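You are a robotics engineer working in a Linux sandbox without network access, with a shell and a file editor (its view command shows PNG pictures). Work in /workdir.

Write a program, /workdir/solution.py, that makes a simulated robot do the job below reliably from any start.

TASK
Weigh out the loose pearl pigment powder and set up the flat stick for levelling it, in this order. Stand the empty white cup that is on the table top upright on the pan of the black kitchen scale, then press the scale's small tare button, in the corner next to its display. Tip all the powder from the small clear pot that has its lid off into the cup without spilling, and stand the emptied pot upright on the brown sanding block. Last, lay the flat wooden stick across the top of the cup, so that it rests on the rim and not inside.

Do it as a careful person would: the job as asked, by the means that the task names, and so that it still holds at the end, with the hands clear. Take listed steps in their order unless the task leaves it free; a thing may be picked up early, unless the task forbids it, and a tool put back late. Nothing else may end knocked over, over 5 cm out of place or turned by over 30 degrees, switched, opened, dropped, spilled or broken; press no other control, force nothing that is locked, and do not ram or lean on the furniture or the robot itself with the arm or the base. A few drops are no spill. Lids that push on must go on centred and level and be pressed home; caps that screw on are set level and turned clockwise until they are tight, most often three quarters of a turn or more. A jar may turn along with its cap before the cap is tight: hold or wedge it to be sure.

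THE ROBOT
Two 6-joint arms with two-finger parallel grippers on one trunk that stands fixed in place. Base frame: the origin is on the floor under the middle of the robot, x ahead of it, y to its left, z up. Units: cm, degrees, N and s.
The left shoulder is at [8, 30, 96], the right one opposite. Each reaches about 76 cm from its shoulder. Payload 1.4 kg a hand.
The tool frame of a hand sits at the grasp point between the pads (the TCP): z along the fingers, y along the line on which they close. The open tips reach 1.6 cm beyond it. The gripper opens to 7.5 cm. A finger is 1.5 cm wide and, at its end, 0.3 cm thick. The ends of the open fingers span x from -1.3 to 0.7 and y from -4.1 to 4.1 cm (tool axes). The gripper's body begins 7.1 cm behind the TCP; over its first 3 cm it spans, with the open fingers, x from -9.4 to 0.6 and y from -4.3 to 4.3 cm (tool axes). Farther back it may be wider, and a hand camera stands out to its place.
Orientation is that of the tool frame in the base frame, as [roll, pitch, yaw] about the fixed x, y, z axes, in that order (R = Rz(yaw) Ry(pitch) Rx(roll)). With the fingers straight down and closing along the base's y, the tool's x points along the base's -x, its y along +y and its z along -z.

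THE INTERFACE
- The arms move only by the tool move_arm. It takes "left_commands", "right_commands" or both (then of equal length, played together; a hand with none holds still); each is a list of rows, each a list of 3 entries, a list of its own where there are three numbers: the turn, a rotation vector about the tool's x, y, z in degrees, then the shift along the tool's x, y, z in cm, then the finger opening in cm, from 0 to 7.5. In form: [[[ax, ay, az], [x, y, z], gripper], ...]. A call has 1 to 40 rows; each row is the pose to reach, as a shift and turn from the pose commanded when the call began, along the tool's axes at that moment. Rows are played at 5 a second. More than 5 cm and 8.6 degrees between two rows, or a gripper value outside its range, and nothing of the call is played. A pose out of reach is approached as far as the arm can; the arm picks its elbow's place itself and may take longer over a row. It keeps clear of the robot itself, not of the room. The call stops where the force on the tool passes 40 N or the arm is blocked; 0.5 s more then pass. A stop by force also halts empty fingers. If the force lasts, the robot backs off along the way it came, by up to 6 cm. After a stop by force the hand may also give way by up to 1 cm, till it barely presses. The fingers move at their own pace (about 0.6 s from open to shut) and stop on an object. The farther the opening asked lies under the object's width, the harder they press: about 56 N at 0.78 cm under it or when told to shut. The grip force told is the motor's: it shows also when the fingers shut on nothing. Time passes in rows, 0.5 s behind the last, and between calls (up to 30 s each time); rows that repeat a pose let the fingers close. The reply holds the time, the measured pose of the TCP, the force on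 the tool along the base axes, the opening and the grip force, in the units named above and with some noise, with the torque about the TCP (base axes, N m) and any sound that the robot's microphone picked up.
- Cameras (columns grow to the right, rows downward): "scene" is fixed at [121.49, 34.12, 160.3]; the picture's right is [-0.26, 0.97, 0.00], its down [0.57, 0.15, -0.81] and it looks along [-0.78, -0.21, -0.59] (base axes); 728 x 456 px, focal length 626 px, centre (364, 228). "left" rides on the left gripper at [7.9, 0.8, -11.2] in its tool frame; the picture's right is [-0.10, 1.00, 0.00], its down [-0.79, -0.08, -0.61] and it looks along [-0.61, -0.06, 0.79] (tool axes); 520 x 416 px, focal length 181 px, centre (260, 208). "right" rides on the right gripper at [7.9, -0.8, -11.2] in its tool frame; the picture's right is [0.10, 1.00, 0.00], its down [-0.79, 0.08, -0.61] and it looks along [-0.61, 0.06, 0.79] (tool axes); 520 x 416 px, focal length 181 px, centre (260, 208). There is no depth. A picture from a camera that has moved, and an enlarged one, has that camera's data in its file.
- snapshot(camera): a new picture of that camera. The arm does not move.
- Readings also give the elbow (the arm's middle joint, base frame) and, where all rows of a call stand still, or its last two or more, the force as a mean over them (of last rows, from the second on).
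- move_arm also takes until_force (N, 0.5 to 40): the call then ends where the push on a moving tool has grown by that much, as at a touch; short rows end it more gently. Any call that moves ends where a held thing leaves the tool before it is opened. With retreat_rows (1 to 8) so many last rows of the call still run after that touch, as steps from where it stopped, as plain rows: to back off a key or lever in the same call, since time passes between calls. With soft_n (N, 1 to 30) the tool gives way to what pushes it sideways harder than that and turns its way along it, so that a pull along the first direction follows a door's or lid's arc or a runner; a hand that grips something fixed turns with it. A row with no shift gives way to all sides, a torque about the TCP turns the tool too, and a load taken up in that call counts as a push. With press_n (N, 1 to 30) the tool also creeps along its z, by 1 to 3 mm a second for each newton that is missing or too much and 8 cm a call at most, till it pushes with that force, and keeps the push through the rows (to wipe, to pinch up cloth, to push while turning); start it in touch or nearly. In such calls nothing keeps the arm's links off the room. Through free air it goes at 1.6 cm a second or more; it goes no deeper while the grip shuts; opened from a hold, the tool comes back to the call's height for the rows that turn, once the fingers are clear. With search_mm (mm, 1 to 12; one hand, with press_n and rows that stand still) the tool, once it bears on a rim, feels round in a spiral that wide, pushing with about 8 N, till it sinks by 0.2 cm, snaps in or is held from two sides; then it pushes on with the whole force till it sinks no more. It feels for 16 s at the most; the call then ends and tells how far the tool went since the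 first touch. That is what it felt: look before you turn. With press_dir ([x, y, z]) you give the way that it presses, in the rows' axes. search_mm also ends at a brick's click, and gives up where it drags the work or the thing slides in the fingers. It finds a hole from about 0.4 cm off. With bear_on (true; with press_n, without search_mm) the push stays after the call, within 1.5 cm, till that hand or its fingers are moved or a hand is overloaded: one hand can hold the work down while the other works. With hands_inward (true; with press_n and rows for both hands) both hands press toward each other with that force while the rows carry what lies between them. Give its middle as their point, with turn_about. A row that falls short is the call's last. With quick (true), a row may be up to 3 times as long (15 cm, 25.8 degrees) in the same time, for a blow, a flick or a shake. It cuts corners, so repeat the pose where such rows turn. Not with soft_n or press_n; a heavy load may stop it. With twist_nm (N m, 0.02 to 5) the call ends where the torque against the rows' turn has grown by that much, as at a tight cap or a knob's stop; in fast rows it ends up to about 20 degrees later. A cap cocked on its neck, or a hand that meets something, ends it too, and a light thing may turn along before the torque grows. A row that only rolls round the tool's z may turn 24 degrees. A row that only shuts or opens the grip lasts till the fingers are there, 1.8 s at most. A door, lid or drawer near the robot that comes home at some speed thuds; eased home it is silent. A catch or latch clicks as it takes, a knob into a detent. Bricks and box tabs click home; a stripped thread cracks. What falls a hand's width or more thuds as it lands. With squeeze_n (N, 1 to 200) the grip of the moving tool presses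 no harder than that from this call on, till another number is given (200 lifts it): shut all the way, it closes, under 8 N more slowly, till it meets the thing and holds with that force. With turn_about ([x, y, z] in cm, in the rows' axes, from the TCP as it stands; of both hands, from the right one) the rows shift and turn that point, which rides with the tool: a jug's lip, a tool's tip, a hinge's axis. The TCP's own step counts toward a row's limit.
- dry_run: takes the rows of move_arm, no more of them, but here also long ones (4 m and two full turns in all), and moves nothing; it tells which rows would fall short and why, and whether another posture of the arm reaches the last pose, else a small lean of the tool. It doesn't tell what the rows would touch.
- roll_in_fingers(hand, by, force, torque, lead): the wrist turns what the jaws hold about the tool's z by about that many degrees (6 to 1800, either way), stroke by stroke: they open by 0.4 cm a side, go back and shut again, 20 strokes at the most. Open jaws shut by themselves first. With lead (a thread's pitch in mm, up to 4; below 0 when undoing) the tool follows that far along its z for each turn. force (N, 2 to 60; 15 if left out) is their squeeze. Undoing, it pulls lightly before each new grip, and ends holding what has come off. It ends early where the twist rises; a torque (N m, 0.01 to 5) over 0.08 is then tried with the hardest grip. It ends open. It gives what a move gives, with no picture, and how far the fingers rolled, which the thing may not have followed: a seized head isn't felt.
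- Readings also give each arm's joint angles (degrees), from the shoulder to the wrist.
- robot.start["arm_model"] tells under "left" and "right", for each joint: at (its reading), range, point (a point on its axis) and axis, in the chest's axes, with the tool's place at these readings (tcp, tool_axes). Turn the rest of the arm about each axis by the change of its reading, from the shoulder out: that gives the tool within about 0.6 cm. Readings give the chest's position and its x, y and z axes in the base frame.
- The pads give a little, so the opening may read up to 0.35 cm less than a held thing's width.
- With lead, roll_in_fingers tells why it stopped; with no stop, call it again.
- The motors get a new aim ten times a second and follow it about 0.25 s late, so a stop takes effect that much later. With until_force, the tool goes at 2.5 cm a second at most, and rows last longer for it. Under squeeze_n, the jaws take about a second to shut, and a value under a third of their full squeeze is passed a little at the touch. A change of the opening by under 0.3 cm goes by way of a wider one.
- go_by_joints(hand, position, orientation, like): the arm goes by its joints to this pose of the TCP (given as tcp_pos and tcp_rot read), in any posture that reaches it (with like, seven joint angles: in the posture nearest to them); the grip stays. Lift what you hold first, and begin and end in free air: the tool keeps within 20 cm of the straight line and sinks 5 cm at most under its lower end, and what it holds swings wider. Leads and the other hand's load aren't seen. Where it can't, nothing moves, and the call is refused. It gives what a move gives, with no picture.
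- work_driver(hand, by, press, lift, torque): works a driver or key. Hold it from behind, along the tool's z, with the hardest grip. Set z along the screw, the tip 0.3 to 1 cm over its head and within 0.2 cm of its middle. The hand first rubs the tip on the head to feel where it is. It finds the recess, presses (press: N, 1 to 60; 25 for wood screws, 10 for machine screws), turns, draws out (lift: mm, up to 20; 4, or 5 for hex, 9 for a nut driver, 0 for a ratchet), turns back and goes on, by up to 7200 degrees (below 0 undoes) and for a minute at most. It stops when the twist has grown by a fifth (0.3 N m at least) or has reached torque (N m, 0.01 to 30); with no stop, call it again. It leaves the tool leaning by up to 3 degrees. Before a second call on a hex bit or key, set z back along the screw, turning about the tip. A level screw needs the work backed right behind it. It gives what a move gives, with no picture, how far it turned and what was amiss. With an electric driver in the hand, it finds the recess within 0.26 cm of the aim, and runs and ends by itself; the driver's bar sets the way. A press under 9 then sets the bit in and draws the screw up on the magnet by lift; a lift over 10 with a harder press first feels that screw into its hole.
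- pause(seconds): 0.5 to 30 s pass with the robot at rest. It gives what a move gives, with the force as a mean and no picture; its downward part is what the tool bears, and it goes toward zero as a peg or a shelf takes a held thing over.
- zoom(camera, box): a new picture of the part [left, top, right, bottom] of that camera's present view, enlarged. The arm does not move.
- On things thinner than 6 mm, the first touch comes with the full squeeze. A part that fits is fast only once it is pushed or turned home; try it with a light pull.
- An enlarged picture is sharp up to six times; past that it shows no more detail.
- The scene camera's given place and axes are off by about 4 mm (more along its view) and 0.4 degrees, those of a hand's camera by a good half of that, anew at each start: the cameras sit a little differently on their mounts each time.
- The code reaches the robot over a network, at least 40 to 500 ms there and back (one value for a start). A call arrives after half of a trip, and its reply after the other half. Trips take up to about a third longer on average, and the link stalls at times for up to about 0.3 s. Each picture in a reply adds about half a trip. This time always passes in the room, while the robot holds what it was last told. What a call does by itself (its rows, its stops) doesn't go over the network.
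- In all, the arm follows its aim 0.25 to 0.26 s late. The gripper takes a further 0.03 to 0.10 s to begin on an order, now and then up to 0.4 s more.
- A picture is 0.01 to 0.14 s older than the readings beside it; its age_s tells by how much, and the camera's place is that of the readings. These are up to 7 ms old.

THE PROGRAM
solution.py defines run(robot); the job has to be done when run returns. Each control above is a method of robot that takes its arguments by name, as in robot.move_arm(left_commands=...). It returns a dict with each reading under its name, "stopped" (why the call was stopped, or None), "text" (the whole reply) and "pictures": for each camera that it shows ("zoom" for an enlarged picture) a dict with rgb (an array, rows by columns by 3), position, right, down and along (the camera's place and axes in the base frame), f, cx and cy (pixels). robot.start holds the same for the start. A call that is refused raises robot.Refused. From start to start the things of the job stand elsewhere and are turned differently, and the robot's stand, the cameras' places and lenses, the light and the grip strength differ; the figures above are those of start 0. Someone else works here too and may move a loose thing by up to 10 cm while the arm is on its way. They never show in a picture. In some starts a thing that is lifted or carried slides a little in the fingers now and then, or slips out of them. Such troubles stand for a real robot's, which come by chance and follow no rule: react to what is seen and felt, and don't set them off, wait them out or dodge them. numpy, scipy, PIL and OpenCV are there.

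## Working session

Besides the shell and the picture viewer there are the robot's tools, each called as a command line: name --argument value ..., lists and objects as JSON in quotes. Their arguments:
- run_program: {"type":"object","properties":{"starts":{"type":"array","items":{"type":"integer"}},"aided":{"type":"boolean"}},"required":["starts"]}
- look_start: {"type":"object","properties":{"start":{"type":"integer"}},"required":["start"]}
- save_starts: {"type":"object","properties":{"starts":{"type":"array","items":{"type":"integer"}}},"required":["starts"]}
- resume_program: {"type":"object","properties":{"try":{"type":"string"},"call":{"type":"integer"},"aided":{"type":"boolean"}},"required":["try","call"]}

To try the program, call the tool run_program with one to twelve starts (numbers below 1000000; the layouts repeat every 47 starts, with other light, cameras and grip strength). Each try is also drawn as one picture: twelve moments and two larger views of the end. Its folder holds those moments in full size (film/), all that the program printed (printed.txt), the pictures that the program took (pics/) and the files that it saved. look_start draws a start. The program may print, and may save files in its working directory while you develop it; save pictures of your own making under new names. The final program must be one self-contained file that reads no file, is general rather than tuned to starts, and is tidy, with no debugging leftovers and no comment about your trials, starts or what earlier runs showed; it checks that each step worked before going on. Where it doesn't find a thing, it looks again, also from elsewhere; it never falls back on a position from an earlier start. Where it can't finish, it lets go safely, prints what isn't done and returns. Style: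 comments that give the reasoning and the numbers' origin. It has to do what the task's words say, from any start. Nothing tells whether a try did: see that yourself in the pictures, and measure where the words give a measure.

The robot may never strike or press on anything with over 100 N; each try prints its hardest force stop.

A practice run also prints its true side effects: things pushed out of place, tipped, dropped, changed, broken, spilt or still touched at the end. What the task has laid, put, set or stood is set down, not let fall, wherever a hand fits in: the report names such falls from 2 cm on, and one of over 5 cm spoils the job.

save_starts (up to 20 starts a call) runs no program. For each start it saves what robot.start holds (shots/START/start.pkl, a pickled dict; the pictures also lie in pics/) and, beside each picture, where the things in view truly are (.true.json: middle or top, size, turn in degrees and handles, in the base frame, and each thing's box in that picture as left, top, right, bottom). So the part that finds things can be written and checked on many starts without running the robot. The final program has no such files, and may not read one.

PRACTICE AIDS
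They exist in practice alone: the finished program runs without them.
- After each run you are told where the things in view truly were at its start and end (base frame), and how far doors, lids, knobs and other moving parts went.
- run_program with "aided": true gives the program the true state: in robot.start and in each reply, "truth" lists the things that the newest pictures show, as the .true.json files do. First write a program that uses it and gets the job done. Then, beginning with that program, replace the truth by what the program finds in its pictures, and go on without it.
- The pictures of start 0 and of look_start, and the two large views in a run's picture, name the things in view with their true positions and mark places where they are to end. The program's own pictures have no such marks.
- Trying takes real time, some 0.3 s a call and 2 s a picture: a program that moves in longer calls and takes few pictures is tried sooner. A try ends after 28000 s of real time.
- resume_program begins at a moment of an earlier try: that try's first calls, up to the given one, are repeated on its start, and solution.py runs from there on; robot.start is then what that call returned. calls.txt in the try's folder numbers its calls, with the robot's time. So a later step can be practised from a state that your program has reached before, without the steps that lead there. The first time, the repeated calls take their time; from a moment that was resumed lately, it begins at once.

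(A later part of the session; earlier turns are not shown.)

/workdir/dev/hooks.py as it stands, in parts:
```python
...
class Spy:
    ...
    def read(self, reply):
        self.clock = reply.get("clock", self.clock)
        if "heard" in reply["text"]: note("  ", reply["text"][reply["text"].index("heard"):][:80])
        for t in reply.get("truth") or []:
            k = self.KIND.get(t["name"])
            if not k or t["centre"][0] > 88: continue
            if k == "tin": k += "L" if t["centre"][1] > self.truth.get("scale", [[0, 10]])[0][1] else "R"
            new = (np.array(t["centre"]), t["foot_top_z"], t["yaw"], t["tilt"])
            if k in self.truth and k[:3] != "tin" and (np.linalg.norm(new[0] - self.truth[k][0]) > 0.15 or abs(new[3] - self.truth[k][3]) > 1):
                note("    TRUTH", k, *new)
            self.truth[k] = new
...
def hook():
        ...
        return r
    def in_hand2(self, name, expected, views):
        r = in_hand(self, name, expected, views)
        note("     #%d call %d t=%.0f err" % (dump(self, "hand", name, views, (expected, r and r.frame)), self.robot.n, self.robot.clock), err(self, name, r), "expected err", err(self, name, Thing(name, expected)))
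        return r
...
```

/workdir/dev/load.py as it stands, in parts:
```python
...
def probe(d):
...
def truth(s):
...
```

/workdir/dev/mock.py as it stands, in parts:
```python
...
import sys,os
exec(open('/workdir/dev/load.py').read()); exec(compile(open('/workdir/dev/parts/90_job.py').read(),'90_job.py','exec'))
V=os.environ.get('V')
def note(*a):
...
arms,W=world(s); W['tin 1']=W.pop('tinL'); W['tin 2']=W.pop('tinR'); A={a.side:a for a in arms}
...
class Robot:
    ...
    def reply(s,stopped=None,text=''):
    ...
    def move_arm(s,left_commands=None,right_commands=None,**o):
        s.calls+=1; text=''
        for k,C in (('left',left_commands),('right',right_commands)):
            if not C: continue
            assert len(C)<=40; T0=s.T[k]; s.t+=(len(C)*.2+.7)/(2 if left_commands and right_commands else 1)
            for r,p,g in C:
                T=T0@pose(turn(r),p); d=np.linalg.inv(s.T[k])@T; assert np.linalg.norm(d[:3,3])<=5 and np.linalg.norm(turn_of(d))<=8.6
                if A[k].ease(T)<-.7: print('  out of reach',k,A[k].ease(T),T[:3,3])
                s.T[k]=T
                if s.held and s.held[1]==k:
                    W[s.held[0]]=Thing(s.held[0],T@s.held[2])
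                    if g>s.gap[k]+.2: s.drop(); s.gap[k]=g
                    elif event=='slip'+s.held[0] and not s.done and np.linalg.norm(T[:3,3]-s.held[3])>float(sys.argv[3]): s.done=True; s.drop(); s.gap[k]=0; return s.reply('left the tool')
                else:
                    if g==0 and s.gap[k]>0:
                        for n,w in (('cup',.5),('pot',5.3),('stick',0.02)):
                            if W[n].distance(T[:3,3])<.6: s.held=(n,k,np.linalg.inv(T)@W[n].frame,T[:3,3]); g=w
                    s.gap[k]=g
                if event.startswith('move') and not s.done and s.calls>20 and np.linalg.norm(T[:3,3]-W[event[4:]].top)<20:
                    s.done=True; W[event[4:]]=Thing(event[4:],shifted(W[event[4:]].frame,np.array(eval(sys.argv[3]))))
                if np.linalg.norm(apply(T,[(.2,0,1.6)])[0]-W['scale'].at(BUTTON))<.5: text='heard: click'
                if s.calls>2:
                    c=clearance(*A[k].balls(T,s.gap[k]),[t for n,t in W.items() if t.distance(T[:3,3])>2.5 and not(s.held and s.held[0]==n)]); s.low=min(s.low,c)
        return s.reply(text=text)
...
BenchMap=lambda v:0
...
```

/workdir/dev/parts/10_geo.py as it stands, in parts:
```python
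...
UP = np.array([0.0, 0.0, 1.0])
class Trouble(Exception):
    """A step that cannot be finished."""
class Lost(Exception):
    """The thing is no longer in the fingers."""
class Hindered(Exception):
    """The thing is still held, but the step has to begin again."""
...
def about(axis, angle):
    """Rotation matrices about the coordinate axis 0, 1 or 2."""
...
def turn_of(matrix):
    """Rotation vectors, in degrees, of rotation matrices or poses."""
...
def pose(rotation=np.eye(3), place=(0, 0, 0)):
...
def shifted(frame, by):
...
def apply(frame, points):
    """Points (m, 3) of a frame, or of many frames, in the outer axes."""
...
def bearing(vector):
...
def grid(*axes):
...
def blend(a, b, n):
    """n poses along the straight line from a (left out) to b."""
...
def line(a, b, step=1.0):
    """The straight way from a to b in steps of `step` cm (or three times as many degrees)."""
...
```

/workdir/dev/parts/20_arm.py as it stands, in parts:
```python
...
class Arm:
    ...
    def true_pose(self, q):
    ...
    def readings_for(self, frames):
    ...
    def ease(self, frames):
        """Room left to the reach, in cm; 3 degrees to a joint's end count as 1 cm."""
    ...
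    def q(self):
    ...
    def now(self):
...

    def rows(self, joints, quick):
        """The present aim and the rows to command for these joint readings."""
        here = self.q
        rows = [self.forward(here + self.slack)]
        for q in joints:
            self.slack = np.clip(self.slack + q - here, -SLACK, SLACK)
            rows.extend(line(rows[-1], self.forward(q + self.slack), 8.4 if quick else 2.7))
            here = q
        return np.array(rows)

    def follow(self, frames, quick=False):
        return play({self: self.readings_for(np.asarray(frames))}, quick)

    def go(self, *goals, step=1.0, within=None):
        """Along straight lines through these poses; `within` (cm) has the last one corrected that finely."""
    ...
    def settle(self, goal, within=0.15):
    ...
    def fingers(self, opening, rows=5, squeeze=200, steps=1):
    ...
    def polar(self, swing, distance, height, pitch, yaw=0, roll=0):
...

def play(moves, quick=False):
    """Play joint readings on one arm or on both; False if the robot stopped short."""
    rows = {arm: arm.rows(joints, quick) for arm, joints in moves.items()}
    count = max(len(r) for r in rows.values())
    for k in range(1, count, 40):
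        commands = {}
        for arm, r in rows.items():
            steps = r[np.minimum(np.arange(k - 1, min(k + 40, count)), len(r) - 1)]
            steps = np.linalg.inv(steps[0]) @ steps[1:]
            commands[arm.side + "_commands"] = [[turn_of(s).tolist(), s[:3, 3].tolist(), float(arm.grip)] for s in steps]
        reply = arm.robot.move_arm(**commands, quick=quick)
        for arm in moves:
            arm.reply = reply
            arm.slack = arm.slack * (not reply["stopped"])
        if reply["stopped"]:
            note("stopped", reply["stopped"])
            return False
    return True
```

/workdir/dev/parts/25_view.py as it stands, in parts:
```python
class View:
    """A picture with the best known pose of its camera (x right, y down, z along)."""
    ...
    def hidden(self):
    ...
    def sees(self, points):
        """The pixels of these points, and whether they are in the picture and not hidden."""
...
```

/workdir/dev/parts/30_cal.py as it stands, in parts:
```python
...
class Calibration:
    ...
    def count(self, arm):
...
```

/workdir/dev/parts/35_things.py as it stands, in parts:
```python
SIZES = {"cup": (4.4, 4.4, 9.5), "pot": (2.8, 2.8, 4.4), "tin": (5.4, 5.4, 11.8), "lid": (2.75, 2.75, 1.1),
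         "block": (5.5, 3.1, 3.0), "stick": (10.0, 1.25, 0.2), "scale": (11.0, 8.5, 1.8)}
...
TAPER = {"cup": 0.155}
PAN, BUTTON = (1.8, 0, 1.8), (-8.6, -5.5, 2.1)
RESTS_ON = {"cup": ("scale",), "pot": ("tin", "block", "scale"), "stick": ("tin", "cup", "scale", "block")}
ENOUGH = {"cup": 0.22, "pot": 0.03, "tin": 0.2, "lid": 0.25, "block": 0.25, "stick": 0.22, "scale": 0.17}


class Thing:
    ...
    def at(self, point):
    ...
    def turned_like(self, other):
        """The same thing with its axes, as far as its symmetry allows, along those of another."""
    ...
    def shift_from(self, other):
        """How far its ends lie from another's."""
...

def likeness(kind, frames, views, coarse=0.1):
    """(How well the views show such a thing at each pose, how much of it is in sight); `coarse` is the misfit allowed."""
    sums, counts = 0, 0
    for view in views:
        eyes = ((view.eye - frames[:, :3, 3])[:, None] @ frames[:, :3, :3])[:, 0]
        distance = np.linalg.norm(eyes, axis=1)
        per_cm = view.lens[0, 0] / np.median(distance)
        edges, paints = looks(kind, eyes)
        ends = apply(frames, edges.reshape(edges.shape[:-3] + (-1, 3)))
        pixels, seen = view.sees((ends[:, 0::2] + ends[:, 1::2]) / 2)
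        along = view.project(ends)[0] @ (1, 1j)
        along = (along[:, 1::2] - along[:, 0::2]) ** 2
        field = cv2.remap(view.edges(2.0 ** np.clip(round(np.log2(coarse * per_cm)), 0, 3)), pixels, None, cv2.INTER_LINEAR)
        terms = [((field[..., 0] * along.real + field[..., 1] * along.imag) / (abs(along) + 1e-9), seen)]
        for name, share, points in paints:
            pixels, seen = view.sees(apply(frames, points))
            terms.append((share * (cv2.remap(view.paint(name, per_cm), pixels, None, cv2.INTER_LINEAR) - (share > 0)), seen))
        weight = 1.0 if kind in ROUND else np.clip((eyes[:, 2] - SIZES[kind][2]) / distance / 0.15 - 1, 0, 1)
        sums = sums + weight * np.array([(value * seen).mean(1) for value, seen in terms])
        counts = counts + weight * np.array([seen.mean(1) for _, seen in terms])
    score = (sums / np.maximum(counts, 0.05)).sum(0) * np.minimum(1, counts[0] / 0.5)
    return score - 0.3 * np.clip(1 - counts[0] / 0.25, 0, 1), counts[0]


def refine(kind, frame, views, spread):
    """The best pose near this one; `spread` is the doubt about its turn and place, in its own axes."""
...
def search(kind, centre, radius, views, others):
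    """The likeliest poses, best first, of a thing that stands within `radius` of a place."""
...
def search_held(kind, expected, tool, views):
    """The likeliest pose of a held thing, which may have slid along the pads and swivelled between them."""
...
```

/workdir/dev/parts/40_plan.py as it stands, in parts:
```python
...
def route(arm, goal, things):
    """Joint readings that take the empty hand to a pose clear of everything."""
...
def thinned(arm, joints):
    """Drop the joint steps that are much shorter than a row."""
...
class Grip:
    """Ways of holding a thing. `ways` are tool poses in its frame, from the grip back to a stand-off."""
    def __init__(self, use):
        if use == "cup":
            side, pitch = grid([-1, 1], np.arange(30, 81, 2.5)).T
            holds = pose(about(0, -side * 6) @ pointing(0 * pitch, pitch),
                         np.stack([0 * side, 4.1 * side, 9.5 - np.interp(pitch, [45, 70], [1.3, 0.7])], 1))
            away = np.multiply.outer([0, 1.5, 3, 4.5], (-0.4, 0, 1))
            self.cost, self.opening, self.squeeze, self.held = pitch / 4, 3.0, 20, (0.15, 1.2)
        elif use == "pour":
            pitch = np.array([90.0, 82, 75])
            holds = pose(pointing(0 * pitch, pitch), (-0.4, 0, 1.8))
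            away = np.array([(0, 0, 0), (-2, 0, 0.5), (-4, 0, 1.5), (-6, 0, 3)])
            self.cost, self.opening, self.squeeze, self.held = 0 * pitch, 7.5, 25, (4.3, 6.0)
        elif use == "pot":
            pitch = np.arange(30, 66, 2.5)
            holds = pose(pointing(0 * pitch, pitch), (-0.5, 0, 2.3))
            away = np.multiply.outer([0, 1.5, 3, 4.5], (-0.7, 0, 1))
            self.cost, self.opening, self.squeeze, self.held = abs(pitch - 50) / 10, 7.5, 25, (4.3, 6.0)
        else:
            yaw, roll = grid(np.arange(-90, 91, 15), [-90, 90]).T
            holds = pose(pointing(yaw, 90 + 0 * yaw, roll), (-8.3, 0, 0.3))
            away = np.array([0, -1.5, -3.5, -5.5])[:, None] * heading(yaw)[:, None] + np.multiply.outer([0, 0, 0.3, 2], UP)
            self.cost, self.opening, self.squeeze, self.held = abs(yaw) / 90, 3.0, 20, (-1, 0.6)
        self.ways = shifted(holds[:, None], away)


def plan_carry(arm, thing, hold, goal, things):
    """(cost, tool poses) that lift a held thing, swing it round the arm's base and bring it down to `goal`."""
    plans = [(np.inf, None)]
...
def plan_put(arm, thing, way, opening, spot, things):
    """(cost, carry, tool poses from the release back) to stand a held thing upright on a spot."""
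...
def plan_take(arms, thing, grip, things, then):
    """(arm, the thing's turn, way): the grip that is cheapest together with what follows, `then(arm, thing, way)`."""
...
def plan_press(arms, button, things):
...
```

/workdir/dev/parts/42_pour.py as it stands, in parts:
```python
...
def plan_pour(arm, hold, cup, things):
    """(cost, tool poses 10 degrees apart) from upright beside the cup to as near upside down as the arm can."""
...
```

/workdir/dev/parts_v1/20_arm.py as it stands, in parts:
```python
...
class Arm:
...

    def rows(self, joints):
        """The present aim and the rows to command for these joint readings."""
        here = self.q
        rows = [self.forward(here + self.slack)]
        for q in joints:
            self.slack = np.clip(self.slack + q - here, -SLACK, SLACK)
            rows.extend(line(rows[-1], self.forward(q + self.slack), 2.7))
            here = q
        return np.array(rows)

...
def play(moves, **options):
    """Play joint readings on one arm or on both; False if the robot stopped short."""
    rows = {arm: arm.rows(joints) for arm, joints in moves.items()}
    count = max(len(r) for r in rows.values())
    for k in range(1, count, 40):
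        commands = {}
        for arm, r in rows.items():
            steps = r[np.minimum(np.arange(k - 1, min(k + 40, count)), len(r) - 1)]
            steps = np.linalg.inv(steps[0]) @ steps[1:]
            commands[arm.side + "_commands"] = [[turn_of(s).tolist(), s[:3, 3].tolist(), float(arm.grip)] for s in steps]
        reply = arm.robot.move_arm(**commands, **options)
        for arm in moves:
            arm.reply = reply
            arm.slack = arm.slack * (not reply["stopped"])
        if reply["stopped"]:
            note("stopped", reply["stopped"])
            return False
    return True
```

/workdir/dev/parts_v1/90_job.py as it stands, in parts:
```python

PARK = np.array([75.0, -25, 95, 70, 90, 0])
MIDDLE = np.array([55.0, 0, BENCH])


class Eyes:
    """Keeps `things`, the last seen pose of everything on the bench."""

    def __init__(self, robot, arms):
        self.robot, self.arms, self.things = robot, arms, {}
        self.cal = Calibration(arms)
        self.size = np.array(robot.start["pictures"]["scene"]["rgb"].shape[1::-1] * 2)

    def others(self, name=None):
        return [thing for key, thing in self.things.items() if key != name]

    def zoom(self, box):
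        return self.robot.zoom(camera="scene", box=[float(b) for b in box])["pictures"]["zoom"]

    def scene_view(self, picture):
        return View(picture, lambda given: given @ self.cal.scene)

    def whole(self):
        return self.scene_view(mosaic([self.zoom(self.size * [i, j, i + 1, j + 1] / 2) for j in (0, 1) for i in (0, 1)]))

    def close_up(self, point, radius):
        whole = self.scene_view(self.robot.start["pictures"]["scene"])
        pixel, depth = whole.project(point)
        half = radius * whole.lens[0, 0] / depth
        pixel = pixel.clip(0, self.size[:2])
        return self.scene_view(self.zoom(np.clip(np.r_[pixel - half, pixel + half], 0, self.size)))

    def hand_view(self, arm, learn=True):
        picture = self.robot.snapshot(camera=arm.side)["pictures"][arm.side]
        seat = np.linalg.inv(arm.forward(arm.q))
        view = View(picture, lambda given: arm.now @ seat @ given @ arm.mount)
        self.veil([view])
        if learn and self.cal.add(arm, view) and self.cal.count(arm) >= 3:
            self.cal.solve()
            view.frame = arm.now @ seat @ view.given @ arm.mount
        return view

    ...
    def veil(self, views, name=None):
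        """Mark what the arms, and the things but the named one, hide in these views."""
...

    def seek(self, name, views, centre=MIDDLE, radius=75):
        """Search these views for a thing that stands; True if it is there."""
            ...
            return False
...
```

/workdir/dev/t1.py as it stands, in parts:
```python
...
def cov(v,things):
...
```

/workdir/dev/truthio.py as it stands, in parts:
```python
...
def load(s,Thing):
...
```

```bash
cd /workdir; python3 - <<'EOF'
def sub(p,a,b,n=1):
    p='/workdir/dev/parts/'+p; s=open(p).read(); assert s.count(a)>=1,(p,a); open(p,'w').write(s.replace(a,b))
sub('20_arm.py','def rows(self, joints, quick):','def rows(self, joints):')
sub('20_arm.py','8.4 if quick else 2.7))','2.7))')
sub('20_arm.py','def play(moves, quick=False):','def play(moves):')
sub('20_arm.py','arm.rows(joints, quick) for','arm.rows(joints) for')
sub('20_arm.py','move_arm(**commands, quick=quick)','move_arm(**commands)')
sub('20_arm.py','''    def follow(self, frames, quick=False):
        return play({self: self.readings_for(np.asarray(frames))}, quick)
''','''    def follow(self, frames):
        return play({self: self.readings_for(np.asarray(frames))})
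''')
s=open('/workdir/dev/parts/90_job.py').read()
eyes=s[:s.index('    def seek(self, name')]
open('/workdir/dev/parts/80_eyes.py','w').write(eyes.replace("PARK = np.array([75.0, -25, 95, 70, 90, 0])\n","")+'''    def seek(self, name, views, centre=MIDDLE, radius=75, enough=None):
        """Search these views for a thing that stands; True if it is there."""
        kind, old = name.split()[0], self.things.get(name)
        self.veil(views, name)
        found = search(kind, centre, radius, views, self.others(name))
        note("seek", name, [(t.foot, round(float(t.score), 2)) for t in found[:1]], [round(float(t.score), 2) for t in found[:3]])
        found = [thing.turned_like(old) if old else thing for thing in found if thing.score > ENOUGH[kind]]
        if enough:
            found = [thing for thing in found if thing.shift_from(old) < 1.5 or thing.score > enough]
        if found:
            self.things[name] = found[0]
        return bool(found)

    def look(self, name, views):
        """Look within 12 cm of where a thing was. True: seen; None: its place is hidden; False: gone."""
        old = self.things[name]
        if self.seek(name, views, old.foot, 12, SURE):
            return True
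        return None if likeness(old.kind, old.frame[None], views)[1][0] < 0.45 else False

    def in_hand(self, name, expected, tool, views):
        """The pose of a held thing; None if it does not show between the fingers."""
        self.veil(views, name)
        thing = search_held(name, expected, tool, views)
        note("in hand", name, thing.foot, (np.linalg.inv(expected) @ thing.frame)[:3, 3], turn_of(np.linalg.inv(expected) @ thing.frame), round(float(thing.score), 2))
        return thing if thing.score > ENOUGH[name] else None

    def display(self):
        """The figures on the scale's display as a flat picture; None if they are hidden."""
        scale = self.things["scale"]
        view = self.close_up(scale.at(DISPLAY), 6)
        self.veil([view], "scale")
        points = apply(scale.frame, DISPLAY + grid(np.linspace(-0.9, 0.9, 19), np.linspace(-2.5, 2.5, 51), [0]))
        pixels, seen = view.sees(points.reshape(19, 51, 3))
        return cv2.remap(view.colour[..., 1], pixels, None, cv2.INTER_LINEAR) if seen.all() else None
''')
sub('35_things.py','PAN, BUTTON = (1.8, 0, 1.8), (-8.6, -5.5, 2.1)','PAN, BUTTON, DISPLAY = (1.8, 0, 1.8), (-8.6, -5.5, 2.1), (-8.5, 0, 1.8)')
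sub('35_things.py','''"scale": 0.17}
''','''"scale": 0.17}
SURE = 0.2
''')
open('/workdir/dev/parts/90_job.py','w').write('''

PARK = np.array([75.0, -25, 95, 70, 90, 0])


class Job:
    def __init__(self, robot):
        self.arms = [Arm(robot, side) for side in ("left", "right")]
        self.eyes = Eyes(robot, self.arms)
        self.things, self.others = self.eyes.things, self.eyes.others
        self.arm = self.name = self.grip = self.way = self.first_way = self.home = None
        self.faint = set()

    def parked(self, arm):
        return PARK * [arm.out * arm.axes[0, 2], 1, 1, 1, 1, 1]

    def move(self, arm, goal):
        if not play({arm: route(arm, goal, self.others())}):
            raise Trouble("the %s arm was stopped on its way" % arm.side)

    def park(self, arms):
        for arm in arms:
            if abs(arm.q - self.parked(arm)).max() > 10:
                self.move(arm, arm.true_pose(self.parked(arm)))

    def travel(self, arm, goal):
        self.park([other for other in self.arms if other is not arm])
        self.move(arm, goal)

    def wake(self):
        play({arm: arm.readings_for(line(arm.now, shifted(arm.now, max(0.0, 101 - arm.now[2, 3]) * UP), 2.5)) for arm in self.arms})
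        folded = {arm: np.r_[arm.q[0], PARK[1:]] for arm in self.arms}
        play({arm: thinned(arm, np.r_[np.linspace(arm.q, q, 30), np.linspace(q, self.parked(arm), 30)]) for arm, q in folded.items()})

    def overhead(self, arm, places):
        """Hand pictures from above the bench."""
        middle = bearing(self.things["scale"].foot - arm.base) * 0.8 if "scale" in self.things else -20 * arm.out
        for swing, distance, yaw, roll in places:
            goals = (arm.polar(middle + swing, distance, 113, pitch, yaw, roll) for pitch in range(10, 90, 5))
            self.travel(arm, next(goal for goal in goals if arm.ease(goal) > 1.2))
            yield self.eyes.hand_view(arm)

    def prepare(self):
        self.wake()
        whole = self.eyes.whole()
        for name in ("tin 1", "tin 2", "cup", "scale", "stick", "block", "lid", "pot"):
            self.eyes.seek(name, [whole])
        self.eyes.veil([whole])
        self.eyes.cal.map = BenchMap(whole)
        for arm in self.arms:
            list(self.overhead(arm, [(0, 36, 0, 0), (-12, 44, -30, -70), (-10, 60, 0, -85), (-8, 38, -35, 20),
                                     (10, 38, 35, -20), (12, 44, 30, 70), (0, 60, 0, 85)]))
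            if self.eyes.cal.count(arm) < 3:
                raise Trouble("the %s hand's camera cannot be matched to the bench" % arm.side)
        self.park(self.arms)
        whole.frame = whole.given @ self.eyes.cal.scene
        for name, thing in list(self.things.items()):
            self.eyes.seek(name, [whole], thing.foot, 3)
        for name in ("cup", "scale", "stick", "block", "pot"):
            if name not in self.things:
                self.find(name)

    def find(self, name):
        """Look all over the bench with the arms out of the way, then from above with each hand."""
        self.park(self.arms)
        if name in self.things and self.eyes.look(name, self.eyes.views(self.things[name].top)):
            return
        if self.eyes.seek(name, [self.eyes.whole()]):
            return
        for arm in self.arms:
            for view in self.overhead(arm, [(0, 36, 0, 0), (0, 58, 0, 0), (30 * arm.out, 48, 0, 0)]):
                if self.eyes.seek(name, [view], arm.now[:3, 3], 35):
                    return
        raise Trouble("the %s is nowhere to be seen" % name)

    def see(self, name, arm=None):
        if not self.eyes.look(name, self.eyes.views(self.things[name].top, arm, learn=False)):
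            self.find(name)
        return self.things[name]

    def still_there(self, name, views):
        """True: a thing is within 1.5 cm of where it was; False: it is seen elsewhere; None: it is missing."""
        old = self.things[name]
        if self.eyes.look(name, views) is False and name not in self.faint:
            return None
        return bool(self.things[name].shift_from(old) < 1.5)

    def find_missing(self, name):
        """If a thing that did not show from close by has not moved, only the close view was poor."""
        old = self.things[name]
        self.find(name)
        if self.things[name].shift_from(old) < 1:
            self.faint.add(name)

    def take(self, name, grip, then):
        """Pick a thing up and lift it a little."""
        for _ in range(7):
            arm, self.things[name], way = plan_take(self.arms, self.things[name], grip, self.others(name), then)
            if abs(arm.gap - grip.opening) > 0.3:
                arm.fingers(grip.opening, 2)
            self.travel(arm, self.things[name].frame @ way[-1])
            there = self.still_there(name, self.eyes.views(self.things[name].top, arm))
            if there:
                arm.go(*(self.things[name].frame @ way[:0:-1]))
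                arm.go(self.things[name].frame @ way[0], step=0.5, within=0.2)
                there = self.still_there(name, self.eyes.views(self.things[name].top, arm, learn=False))
                if there and arm.settle(self.things[name].frame @ way[0], 0.35) and self.lift(arm, name, grip, way):
                    self.faint.discard(name)
                    return
                self.withdraw(arm, grip, way)
                self.see(name, arm)
            elif there is None:
                self.find_missing(name)
        raise Trouble("the %s could not be picked up" % name)

    def lift(self, arm, name, grip, way):
        """Shut the fingers and lift; True if the thing came along."""
        thing = self.things[name]
        arm.fingers(0, 5, grip.squeeze, 3)
        note("gap", arm.gap)
        if not grip.holds(arm.gap):
            return False
        self.arm, self.name, self.grip, self.home = arm, name, grip, thing.foot
        self.way = self.first_way = regripped(way, np.linalg.inv(thing.frame) @ arm.now)
        self.carry(line(arm.now, shifted(arm.now, 2 * UP), 0.6))
        views = self.eyes.views(thing.top, arm, learn=False)
        seen = self.feel(views)
        left = likeness(thing.kind, thing.frame[None], views)[0][0]
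        note("left behind", left)
        if left < max(ENOUGH[thing.kind], seen):
            return True
        self.name, self.things[name] = None, thing
        arm.go(thing.frame @ way[0], step=0.6)
        return False

    def feel(self, views):
        """Update the pose of the held thing and the grip on it; returns how well it shows."""
        expected = Thing(self.name, self.arm.now @ np.linalg.inv(self.way[0]), -1)
        thing = self.things[self.name] = self.eyes.in_hand(self.name, expected.frame, self.arm.now, views) or expected
        self.way = regripped(self.way, np.linalg.inv(thing.frame) @ self.arm.now)
        return thing.score

    def carry(self, poses):
        done = self.arm.follow(poses)
        self.things[self.name] = Thing(self.name, self.arm.now @ np.linalg.inv(self.way[0]))
        if "left the tool" in self.arm.reply["text"] or not self.grip.holds(self.arm.gap):
            raise Lost()
        if not done:
            raise Hindered()

    def withdraw(self, arm, grip, way):
        """Open and go back the way the hand came to a thing."""
        if arm.grip != grip.opening:
            arm.fingers(grip.opening, 2, steps=4)
        arm.go(*(arm.now @ np.linalg.inv(way[0]) @ way[1:]), step=0.8)

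    def put(self, spot, target=None):
        """Stand the held thing on `spot()`, a place that belongs to the thing named `target`."""
        arm, name = self.arm, self.name
        for _ in range(4):
            carry = plan_put(arm, self.things[name], self.way, self.grip.opening, spot(), self.others(name))[1]
            if carry is None:
                self.way = regripped(self.first_way, pose(self.first_way[0, :3, :3], self.way[0, :3, 3]))
                thing = Thing(name, arm.now @ np.linalg.inv(self.way[0]))
                carry = plan_put(arm, thing, self.way, self.grip.opening, spot(), self.others(name))[1]
            if carry is None:
                raise Hindered()
            self.carry(carry)
            views = self.eyes.views((spot() + self.things[name].top) / 2, arm, radius=18)
            self.feel(views)
            if target is None or self.arrived(target, views):
                break
        else:
            raise Hindered()
        thing = Thing(name, pose(about(2, self.things[name].yaw), spot()))
        if arm.ease(thing.frame @ self.way[0]) < -0.5:
            self.way = regripped(self.first_way, pose(self.first_way[0, :3, :3], self.way[0, :3, 3]))
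        goal = shifted(thing.frame @ self.way[0], 0.2 * UP)
        self.carry(line(arm.now, shifted(goal, 1.2 * UP)))
        arm.settle(shifted(goal, 1.2 * UP), 0.4)
        self.carry([arm.now])
        arm.go(goal, step=0.35, within=0.3)
        self.name, self.things[name] = None, thing
        self.withdraw(arm, self.grip, self.way)

    def arrived(self, target, views):
        there = self.still_there(target, views)
        if there is None:
            raise Hindered(target)
        return there

    def recover(self):
        """After a slip: open, rise clear and find the thing again."""
        name, self.name = self.name, None
        note("LOST", name, self.arm.reply["stopped"], self.arm.gap)
        self.arm.fingers(self.grip.opening, 2)
        self.withdraw(self.arm, self.grip, self.way)
        del self.things[name]
        self.find(name)

    def attempt(self, step, complaint):
        """Repeat a step that takes a thing and stands it down until it reports success."""
        for _ in range(5):
            try:
                try:
                    if step():
                        return
                except Hindered as missing:
                    note("HINDERED", missing.args)
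                    self.put(lambda: self.home)
                    for name in missing.args:
                        self.find_missing(name)
            except Lost:
                self.recover()
        raise Trouble(complaint)

    def bring(self, name, target, point, done):
        """Move a thing to a point of another one, until `done(thing, target)` shows."""
        grip = Grip(name)

        def spot():
            return self.things[target].at(point)

        def then(arm, thing, way):
            return plan_put(arm, thing, way, grip.opening, spot(), self.others(name))[0]

        def step():
            self.take(name, grip, then)
            self.put(spot, target)
            return done(self.see(name, self.arm), self.things[target])

        self.attempt(step, "the %s does not stay on the %s" % (name, target))

    def place_cup(self):
        self.bring("cup", "scale", PAN, cup_on_pan)

    def tare(self):
        for depth in (0.6, 0.8, 1.0, 1.2):
            button = self.things["scale"].at(BUTTON)
            arm, way = plan_press(self.arms, button, self.others("scale"))
            if arm.grip:
                arm.fingers(0, 4, 10)
            self.travel(arm, way[-1])
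            there = self.still_there("scale", self.eyes.views(self.things["scale"].top, arm))
            if there is None:
                self.find_missing("scale")
            if not there:
                continue
            way = shifted(way, self.things["scale"].at(BUTTON) - button)
            arm.go(way[1], step=0.8, within=0.2)
            arm.go(shifted(way[0], -depth * UP), step=0.3)
            clicked = "click" in arm.reply["text"]
            note("pressed", (arm.now - way[0])[:3, 3], clicked)
            arm.go(way[-1])
            if clicked or "click" in arm.reply["text"]:
                return
        raise Trouble("the tare button gave no click")

    def plan_tipping(self, arm, pot, way):
        cost, poses = plan_pour(arm, way[0], self.things["cup"], self.others("pot"))
        if poses is None:
            return cost, None, None
        more, carry = plan_carry(arm, pot, way[0], shifted(poses[0] @ np.linalg.inv(way[0]), -1.8 * UP), self.others("pot"))
        return cost + more, carry, poses

    def tip(self):
        """Take the pot, turn it upside down over the cup and stand it back."""
        if not cup_on_pan(self.things["cup"], self.things["scale"], 3.5):
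            self.place_cup()
        before = self.eyes.display()
        self.take("pot", Grip("pour"), lambda *given: self.plan_tipping(*given)[0])
        there = False
        for _ in range(5):
            _, carry, poses = self.plan_tipping(self.arm, self.things["pot"], self.way)
            if carry is None or slid(self.first_way, self.way) or not cup_on_pan(self.things["cup"], self.things["scale"], 3.5):
                raise Hindered()
            if there:
                break
            self.carry(carry)
            views = self.eyes.views(self.things["cup"].top, self.arm)
            self.feel(views)
            there = self.arrived("cup", views)
        else:
            raise Hindered()
        self.carry(np.concatenate([line(self.arm.now, poses[0]), poses[1:8]] + [blend(a, b, 3) for a, b in zip(poses[7:], poses[8:])]))
        self.carry(poses[[-2, -3, -2, -1, -1] * 2])
        self.feel(self.eyes.views(self.things["cup"].top, self.arm, False, 12))
        emptied = upside_down_over(self.things["pot"], self.things["cup"])
        note("tipped", len(poses) * 10 - 10, (self.arm.now - poses[-1])[:3, 3], emptied)
        self.carry(poses[::-1])
        self.put(lambda: self.home)
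        self.see("pot", self.arm)
        after = self.eyes.display()
        note("display", None if before is None or after is None else abs(before / before.mean() - after / after.mean()).max())
        return emptied

    def pour(self):
        self.attempt(self.tip, "the pot could not be emptied")

    def place_pot(self):
        self.bring("pot", "block", (0, 0, SIZES["block"][2]), pot_on_block)

    def place_stick(self):
        self.bring("stick", "cup", (0, 0, SIZES["cup"][2]), stick_on_rim)


def regripped(way, hold):
    """The same way back from another hold on the thing."""
    return shifted(hold, (way - way[0])[:, :3, 3])


def slid(old, new):
    change = np.linalg.inv(old[0]) @ new[0]
    return np.linalg.norm(change[:3, 3]) > 1.2 or np.linalg.norm(turn_of(change)) > 12


def cup_on_pan(cup, scale, within=2.0):
    return np.linalg.norm(cup.foot - scale.at(PAN)) < within


def upside_down_over(pot, cup):
    return pot.frame[2, 2] < -0.7 and np.linalg.norm((pot.top - cup.top)[:2]) < 2.5


def pot_on_block(pot, block):
    return (abs((pot.foot - block.top) @ block.frame[:3, :3]) < (2.5, 1.2, 0.5)).all()


def stick_on_rim(stick, cup):
    return (abs((cup.top - stick.foot) @ stick.frame[:3, :3]) < (2.5, 1.5, 0.5)).all()


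def run(robot):
    job = Job(robot)
    job.prepare()
    job.place_cup()
    job.tare()
    job.pour()
    job.place_pot()
    job.place_stick()
    job.park(job.arms)
    for name in ("cup", "pot", "stick"):
        job.see(name)
''')
sub('40_plan.py','''        self.ways = shifted(holds[:, None], away)
''','''        self.ways = shifted(holds[:, None], away)

    def holds(self, gap):
        return self.held[0] < gap < self.held[1]
''')
sub('90_job.py','''        self.carry([arm.now])
''','')
h=open('/workdir/dev/hooks.py').read()
h=h.replace('def in_hand2(self, name, expected, views):\n        r = in_hand(self, name, expected, views)','def in_hand2(self, name, expected, tool, views):\n        r = in_hand(self, name, expected, tool, views)').replace('(expected, r and r.frame)','(expected, r and r.frame, tool)')
h=h.replace('''        if "heard" in''','''        if 0 < reply.get("left_finger_gap", 0) < 7 and False: pass
        if "heard" in''').replace('''        if 0 < reply.get("left_finger_gap", 0) < 7 and False: pass
''','')
open('/workdir/dev/hooks.py','w').write(h)
l=open('/workdir/dev/load.py').read(); 
m=open('/workdir/dev/mock.py').read()
m=m.replace("return s.reply('left the tool')","return s.reply('left the tool','left the tool')")
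m=m.replace("def likeness(","def search_held(kind,frame,tool,views): return Thing(kind,W[kind].frame,.5 if np.linalg.norm(W[kind].foot-frame[:3,3])<4 else -1)\ndef likeness(")
open('/workdir/dev/mock.py','w').write(m)
EOF
bash dev/build.sh; (python3 dev/mock.py 1; python3 dev/mock.py 14 slipcup 8; python3 dev/mock.py 5 movecup "(6,-5,0)") > /tmp/m1 2>&1 & (python3 dev/mock.py 33 slippot 2.5;  python3 dev/mock.py 5 moveblock "(-3,-6,0)"; python3 dev/mock.py 5 slipstick 3 ) > /tmp/m2 2>&1; wait; cat /tmp/m1 /tmp/m2; python3 dev/t1.py | tail -12
```

```text
  release cup [ 52.61 -12.36  92.98] fall 1.2
  release pot [ 56.25 -28.23 102.48] fall 0.7
  release pot [ 56.39 -28.18 103.26] fall 1.5
  release pot [ 56.56 -27.92 102.54] fall 0.7
  release pot [ 56.72 -28.01 103.24] fall 1.4
  release pot [ 56.86 -28.09 103.24] fall 1.4
Traceback (most recent call last):
  File "/workdir/dev/mock.py", line 56, in <module>
    R=Robot(); run(R); print(s,event,'t %.0f calls %d pics %d least %.1f'%(R.t,R.calls,R.pics,R.low),cup_on_pan(W['cup'],W['scale']),pot_on_block(W['pot'],W['block']),stick_on_rim(W['stick'],W['cup']))
               ~~~^^^
  File "90_job.py", line 337, in run
  File "90_job.py", line 297, in pour
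  File "90_job.py", line 214, in attempt
Trouble: the pot could not be emptied
  release cup [64.93 12.88 96.  ] fall 6.0
  release cup [52.89  1.38 91.91] fall 0.1
  release pot [ 56.19 -14.16 102.66] fall 0.9
  release pot [ 56.39 -14.05 102.53] fall 0.7
  release pot [ 56.59 -13.94 102.53] fall 0.7
  release pot [ 56.75 -13.97 103.27] fall 1.5
  release pot [ 56.84 -13.66 102.73] fall 0.9
Traceback (most recent call last):
  File "/workdir/dev/mock.py", line 56, in <module>
    R=Robot(); run(R); print(s,event,'t %.0f calls %d pics %d least %.1f'%(R.t,R.calls,R.pics,R.low),cup_on_pan(W['cup'],W['scale']),pot_on_block(W['pot'],W['block']),stick_on_rim(W['stick'],W['cup']))
               ~~~^^^
  File "90_job.py", line 337, in run
  File "90_job.py", line 297, in pour
  File "90_job.py", line 214, in attempt
Trouble: the pot could not be emptied
  release cup [57.79  9.21 93.01] fall 1.2
  release pot [ 61.3   -6.52 103.37] fall 1.6
  release pot [ 61.3   -6.64 103.36] fall 1.6
  release pot [ 61.41  -6.6  103.37] fall 1.6
  release pot [ 61.29  -6.96 102.72] fall 0.9
  release pot [ 61.4   -6.92 103.36] fall 1.6
Traceback (most recent call last):
  File "/workdir/dev/mock.py", line 56, in <module>
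    R=Robot(); run(R); print(s,event,'t %.0f calls %d pics %d least %.1f'%(R.t,R.calls,R.pics,R.low),cup_on_pan(W['cup'],W['scale']),pot_on_block(W['pot'],W['block']),stick_on_rim(W['stick'],W['cup']))
               ~~~^^^
  File "90_job.py", line 337, in run
  File "90_job.py", line 297, in pour
  File "90_job.py", line 214, in attempt
Trouble: the pot could not be emptied
  release cup [47.72 34.64 92.59] fall 0.8
  release pot [ 48.21  17.86 104.41] fall 2.6
  release pot [ 48.35  17.76 103.1 ] fall 1.3
  release pot [ 48.5   17.76 103.1 ] fall 1.3
  release pot [ 48.65  17.75 103.1 ] fall 1.3
  release pot [ 48.79  17.75 103.1 ] fall 1.3
Traceback (most recent call last):
  File "/workdir/dev/mock.py", line 56, in <module>
    R=Robot(); run(R); print(s,event,'t %.0f calls %d pics %d least %.1f'%(R.t,R.calls,R.pics,R.low),cup_on_pan(W['cup'],W['scale']),pot_on_block(W['pot'],W['block']),stick_on_rim(W['stick'],W['cup']))
               ~~~^^^
  File "90_job.py", line 337, in run
  File "90_job.py", line 297, in pour
  File "90_job.py", line 214, in attempt
Trouble: the pot could not be emptied
  release cup [57.94  9.78 91.95] fall 0.1
  release pot [ 61.33  -6.48 103.36] fall 1.6
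  release pot [ 61.33  -6.6  103.36] fall 1.6
  release pot [ 61.44  -6.55 103.37] fall 1.6
  release pot [ 61.52  -6.55 103.36] fall 1.6
  release pot [ 61.53  -6.65 103.36] fall 1.6
Traceback (most recent call last):
  File "/workdir/dev/mock.py", line 56, in <module>
    R=Robot(); run(R); print(s,event,'t %.0f calls %d pics %d least %.1f'%(R.t,R.calls,R.pics,R.low),cup_on_pan(W['cup'],W['scale']),pot_on_block(W['pot'],W['block']),stick_on_rim(W['stick'],W['cup']))
               ~~~^^^
  File "90_job.py", line 337, in run
  File "90_job.py", line 297, in pour
  File "90_job.py", line 214, in attempt
Trouble: the pot could not be emptied
  release cup [57.94  9.78 91.95] fall 0.1
  release pot [ 61.33  -6.48 103.36] fall 1.6
  release pot [ 61.33  -6.6  103.36] fall 1.6
  release pot [ 61.44  -6.55 103.37] fall 1.6
  release pot [ 61.52  -6.55 103.36] fall 1.6
  release pot [ 61.53  -6.65 103.36] fall 1.6
Traceback (most recent call last):
  File "/workdir/dev/mock.py", line 56, in <module>
    R=Robot(); run(R); print(s,event,'t %.0f calls %d pics %d least %.1f'%(R.t,R.calls,R.pics,R.low),cup_on_pan(W['cup'],W['scale']),pot_on_block(W['pot'],W['block']),stick_on_rim(W['stick'],W['cup']))
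               ~~~^^^
  File "90_job.py", line 337, in run
  File "90_job.py", line 297, in pour
  File "90_job.py", line 214, in attempt
Trouble: the pot could not be emptiedTraceback (most recent call last):
  File "/workdir/dev/t1.py", line 19, in <module>
    m,c=probe(f'runs/009_start{s}'); test(s,View(m))
                                     ~~~~^^^^^^^^^^^
  File "/workdir/dev/t1.py", line 10, in test
    F=[t for t in search(kind,areas,[v]) if all(k.distance(t.foot+UP)>1 or kind in('pot','stick') for k in known)]
                  ~~~~~~^^^^^^^^^^^^^^^^
TypeError: search() missing 2 required positional arguments: 'views' and 'others'
```

```bash
cd /workdir; V=1 python3 dev/mock.py 1 2>&1 | grep -v "^route\|^seek" | sed -n 10,24p | cut -c1-200; cat dev/t1.py dev/t3.py
```

```text
gap 5.3
in hand pot [ 56.   -28.62 104.52] [ 0. -0. -0.] [ -0.   -0.  141.4] 0.5
left behind -0.2
HINDERED ()
in hand pot [ 56.25 -28.07 104.37] [ 0.    0.01 -0.  ] [-0.  0. -0.] 0.5
  release pot [ 56.25 -28.23 102.48] fall 0.7
plan -91.12303242048043 right of 3
gap 5.3
in hand pot [ 56.06 -28.23 104.53] [-0. -0. -0.] [ 0.   -0.   91.73] 0.5
left behind -0.2
HINDERED ()
in hand pot [ 56.29 -28.23 105.07] [-0. -0.  0.] [-0.  0. -0.] 0.5
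  release pot [ 56.39 -28.18 103.26] fall 1.5
plan -91.11905439493869 right of 3
gap 5.3
exec(open('/workdir/dev/load.py').read())
def cov(v,things):
    P=np.concatenate([np.zeros((0,3))]+[apply(t.frame,t.solid()) for t in things]); v.cover(P,np.full(len(P),0.7))
def test(s,v,close=None):
    T=truth(s); out=''; known=[]
    W=[(np.array([55,0,90.]),75)]
    for kind,name in [('tin',0),('tin',0),('cup','cup'),('scale','scale'),('stick','stick'),('pot','pot'),('block','block'),('lid','lid')]:
        cov(v,known)
        areas=[(t.top,7) for t in known[:2]] if kind in('pot','stick') else W
        F=[t for t in search(kind,areas,[v]) if all(k.distance(t.foot+UP)>1 or kind in('pot','stick') for k in known)]
        if not F: out+=' '+kind+' none'; continue
        f=F[0]; known.append(f)
        ok=lambda t: min(np.linalg.norm(t.foot-T[n][0]) for n in ([name] if name else ['tinL','tinR']))<3 and (kind not in('scale','stick') or abs(wrap((t.yaw-T[name][1])*(1+(kind=='stick'))))<12)
        bad=[t.score for t in F if not ok(t)]; good=[t.score for t in F if ok(t)]
        out+=' %s %s%.2f/%.2f'%(kind,'' if ok(f) else '!!',good[0] if good else -9,bad[0] if bad else -9)
    print(s,out,flush=True)
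if __name__=='__main__':
  for s in [1,5,14,21,23,27,33,35,37,46]:
    m,c=probe(f'runs/009_start{s}'); test(s,View(m))
__name__='x'; exec(open('/workdir/dev/t1.py').read())
for s in [x for x in range(59) if x!=39][int(sys.argv[1])::2]:
    st=pickle.load(open(f'shots/{s}/start.pkl','rb')); test(s,View(st['pictures']['scene']))
```

```bash
cd /workdir; sed -i 's/def search_held(kind,frame,tool,views): return Thing(kind,W\[kind\].frame,/def search_held(kind,frame,tool,views): return Thing(kind,pose(frame[:3,:3],W[kind].foot),/' dev/mock.py
python3 - <<'EOF'
p='/workdir/dev/t1.py'; s=open(p).read()
s=s.replace("        areas=[(t.top,7) for t in known[:2]] if kind in('pot','stick') else W\n","").replace("F=[t for t in search(kind,areas,[v]) if all(k.distance(t.foot+UP)>1 or kind in('pot','stick') for k in known)]","F=search(kind,*W[0],[v],known)")
open(p,'w').write(s)
EOF
(python3 dev/mock.py 1; python3 dev/mock.py 14 slipcup 8; python3 dev/mock.py 5 movecup "(6,-5,0)"; python3 dev/mock.py 33 slippot 2.5;  python3 dev/mock.py 5 moveblock "(-3,-6,0)"; python3 dev/mock.py 5 slipstick 3 ) 2>&1 | grep -v release > /tmp/m1 & python3 dev/t1.py | tail -12; wait; cat /tmp/m1
```

```text
1  tin 0.43/0.12 tin 0.36/0.13 cup 0.46/0.19 scale 0.45/-0.01 stick 0.54/0.21 pot 0.37/0.25 block 0.49/0.05 lid 0.54/0.09
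5  tin 0.42/0.17 tin 0.31/0.17 cup 0.45/0.10 scale 0.38/0.15 stick 0.52/0.31 pot 0.24/0.06 block 0.34/0.22 lid 0.52/0.03
14  tin 0.46/0.05 tin 0.42/0.05 cup 0.48/0.19 scale 0.54/-0.01 stick !!-9.00/0.23 pot 0.34/0.11 block 0.37/0.26 lid 0.48/0.10
21  tin 0.42/0.10 tin 0.42/0.10 cup 0.37/0.13 scale 0.47/0.09 stick !!-9.00/0.33 pot 0.40/0.35 block 0.35/0.09 lid 0.54/0.07
23  tin 0.35/0.10 tin 0.31/0.10 cup 0.37/0.13 scale 0.46/0.04 stick !!-9.00/0.27 pot 0.36/0.21 block 0.42/0.07 lid 0.54/0.06
27  tin 0.46/0.11 tin 0.38/0.11 cup 0.39/0.17 scale 0.34/0.21 stick 0.50/0.25 pot 0.17/-0.00 block 0.45/0.03 lid 0.55/0.05
33  tin 0.47/0.23 tin 0.46/0.23 cup 0.45/0.14 scale 0.55/-0.03 stick 0.59/0.27 pot 0.40/-0.00 block 0.52/0.09 lid 0.48/0.17
35  tin 0.49/0.08 tin 0.24/0.08 cup 0.47/0.17 scale 0.27/0.08 stick 0.50/0.26 pot 0.42/0.10 block 0.39/0.16 lid 0.48/0.07
37  tin 0.42/0.09 tin 0.41/0.13 cup 0.62/-9.00 scale 0.41/-0.06 stick 0.36/0.20 pot 0.27/0.10 block 0.44/0.30 lid 0.53/0.13
46  tin 0.44/0.09 tin 0.36/0.09 cup 0.35/0.18 scale 0.29/0.07 stick 0.50/0.29 pot 0.33/0.13 block 0.40/0.14 lid 0.47/0.10
1  t 312 calls 117 pics 69 least 0.3 True True True
14 slipcup t 335 calls 122 pics 79 least 0.7 True True True
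5 movecup t 311 calls 115 pics 71 least 0.5 True True True
33 slippot t 294 calls 115 pics 78 least 0.6 True True True
5 moveblock t 304 calls 115 pics 71 least 0.5 True True True
5 slipstick t 337 calls 124 pics 79 least 0.4 True True True
```

```bash
cd /workdir; grep "seek stick" -A1 runs/012_start14/log.txt | cut -c1-160; cat > /tmp/a.py <<'EOF'
__name__='x'; exec(open('/workdir/dev/t1.py').read())
for s in (14,21,23):
    m,c=probe(f'runs/009_start{s}'); v=View(m); known=[]
    for kind in ('tin','tin','cup','scale','stick'):
        cov(v,known); F=search(kind,np.array([55,0,90.]),75,[v],known); known.append(F[0])
    print(s,truth(s)['stick'],[(t.foot,round(t.yaw),round(t.score,2)) for t in F])
    t=refine('stick',pose(about(2,-105),truth(s)['stick'][0]),[v],[0,0,2,1,1,0]); print(t.foot,t.score,[k.foot for k in known[:2]], [likeness('stick',t.frame[None],[v],c) for c in (.1,.28,.5)])
EOF
python3 /tmp/a.py
```

```text
seek stick [(array([52.04, 19.47, 90.  ]), 0.23)] [0.23, 0.21, 0.21, 0.21, 0.19, 0.0]
     #5 call 6 t=7 err [  4.04  -6.63 -11.8 ]
--
seek stick [(array([53.55, 20.61, 90.  ]), 0.24)] [0.24, 0.21, 0.19, 0.09, 0.03, -0.29]
     #13 call 38 t=111 err [  5.55  -5.49 -11.8 ]
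14 (array([ 48. ,  26.1, 101.8]), -105.0) [(array([52.03, 19.47, 90.  ]), 84, np.float64(0.23)), (array([51.95, 14.62, 90.  ]), 77, np.float64(0.21)), (array([52.87, 16.94, 90.  ]), 73, np.float64(0.21)), (array([51.43, 12.52, 90.  ]), 79, np.float64(0.21)), (array([ 29.75, -20.16,  90.  ]), -91, np.float64(0.19)), (array([ 29.71, -23.53,  90.  ]), 89, np.float64(0.14))]
[ 47.57  25.38 101.8 ] 0.49176675018953364 [array([ 54.21, -16.58,  90.  ]), array([47.41, 25.41, 90.  ])] [(array([0.49]), array([1.])), (array([0.57]), array([1.])), (array([0.57]), array([1.]))]
21 (array([ 53. ,  28.3, 101.8]), -105.0) [(array([ 30.54, -11.74,  90.  ]), 70, np.float64(0.33)), (array([ 29.72, -13.99,  90.  ]), 70, np.float64(0.31)), (array([ 34.37, -42.26,  90.  ]), -89, np.float64(0.23)), (array([ 34.31, -39.73,  90.  ]), -89, np.float64(0.23)), (array([ 34.19, -36.63,  90.  ]), -89, np.float64(0.22)), (array([ 34.84, -34.14,  90.  ]), 85, np.float64(0.1))]
[ 52.98  28.99 101.8 ] 0.4105930922946504 [array([ 59.86, -12.97,  90.  ]), array([52.88, 28.82, 90.  ])] [(array([0.41]), array([1.])), (array([0.37]), array([1.])), (array([0.33]), array([1.]))]
23 (array([ 53. ,  29.7, 101.8]), -105.0) [(array([ 35.49, -33.33,  90.  ]), -90, np.float64(0.27)), (array([ 35.5, -36.1,  90. ]), -90, np.float64(0.25)), (array([ 35.43, -41.79,  90.  ]), 89, np.float64(0.23)), (array([ 37.45, -40.7 ,  90.  ]), 83, np.float64(0.15)), (array([ 38.29, -34.12,  90.  ]), 86, np.float64(0.12)), (array([ 36.06, -29.62,  90.  ]), 86, np.float64(0.12))]
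[ 52.37  27.82 101.8 ] 0.35908939216539154 [array([ 59.46, -13.16,  90.  ]), array([52.36, 27.94, 90.  ])] [(array([0.36]), array([0.97])), (array([0.32]), array([0.97])), (array([0.28]), array([0.97]))]
```

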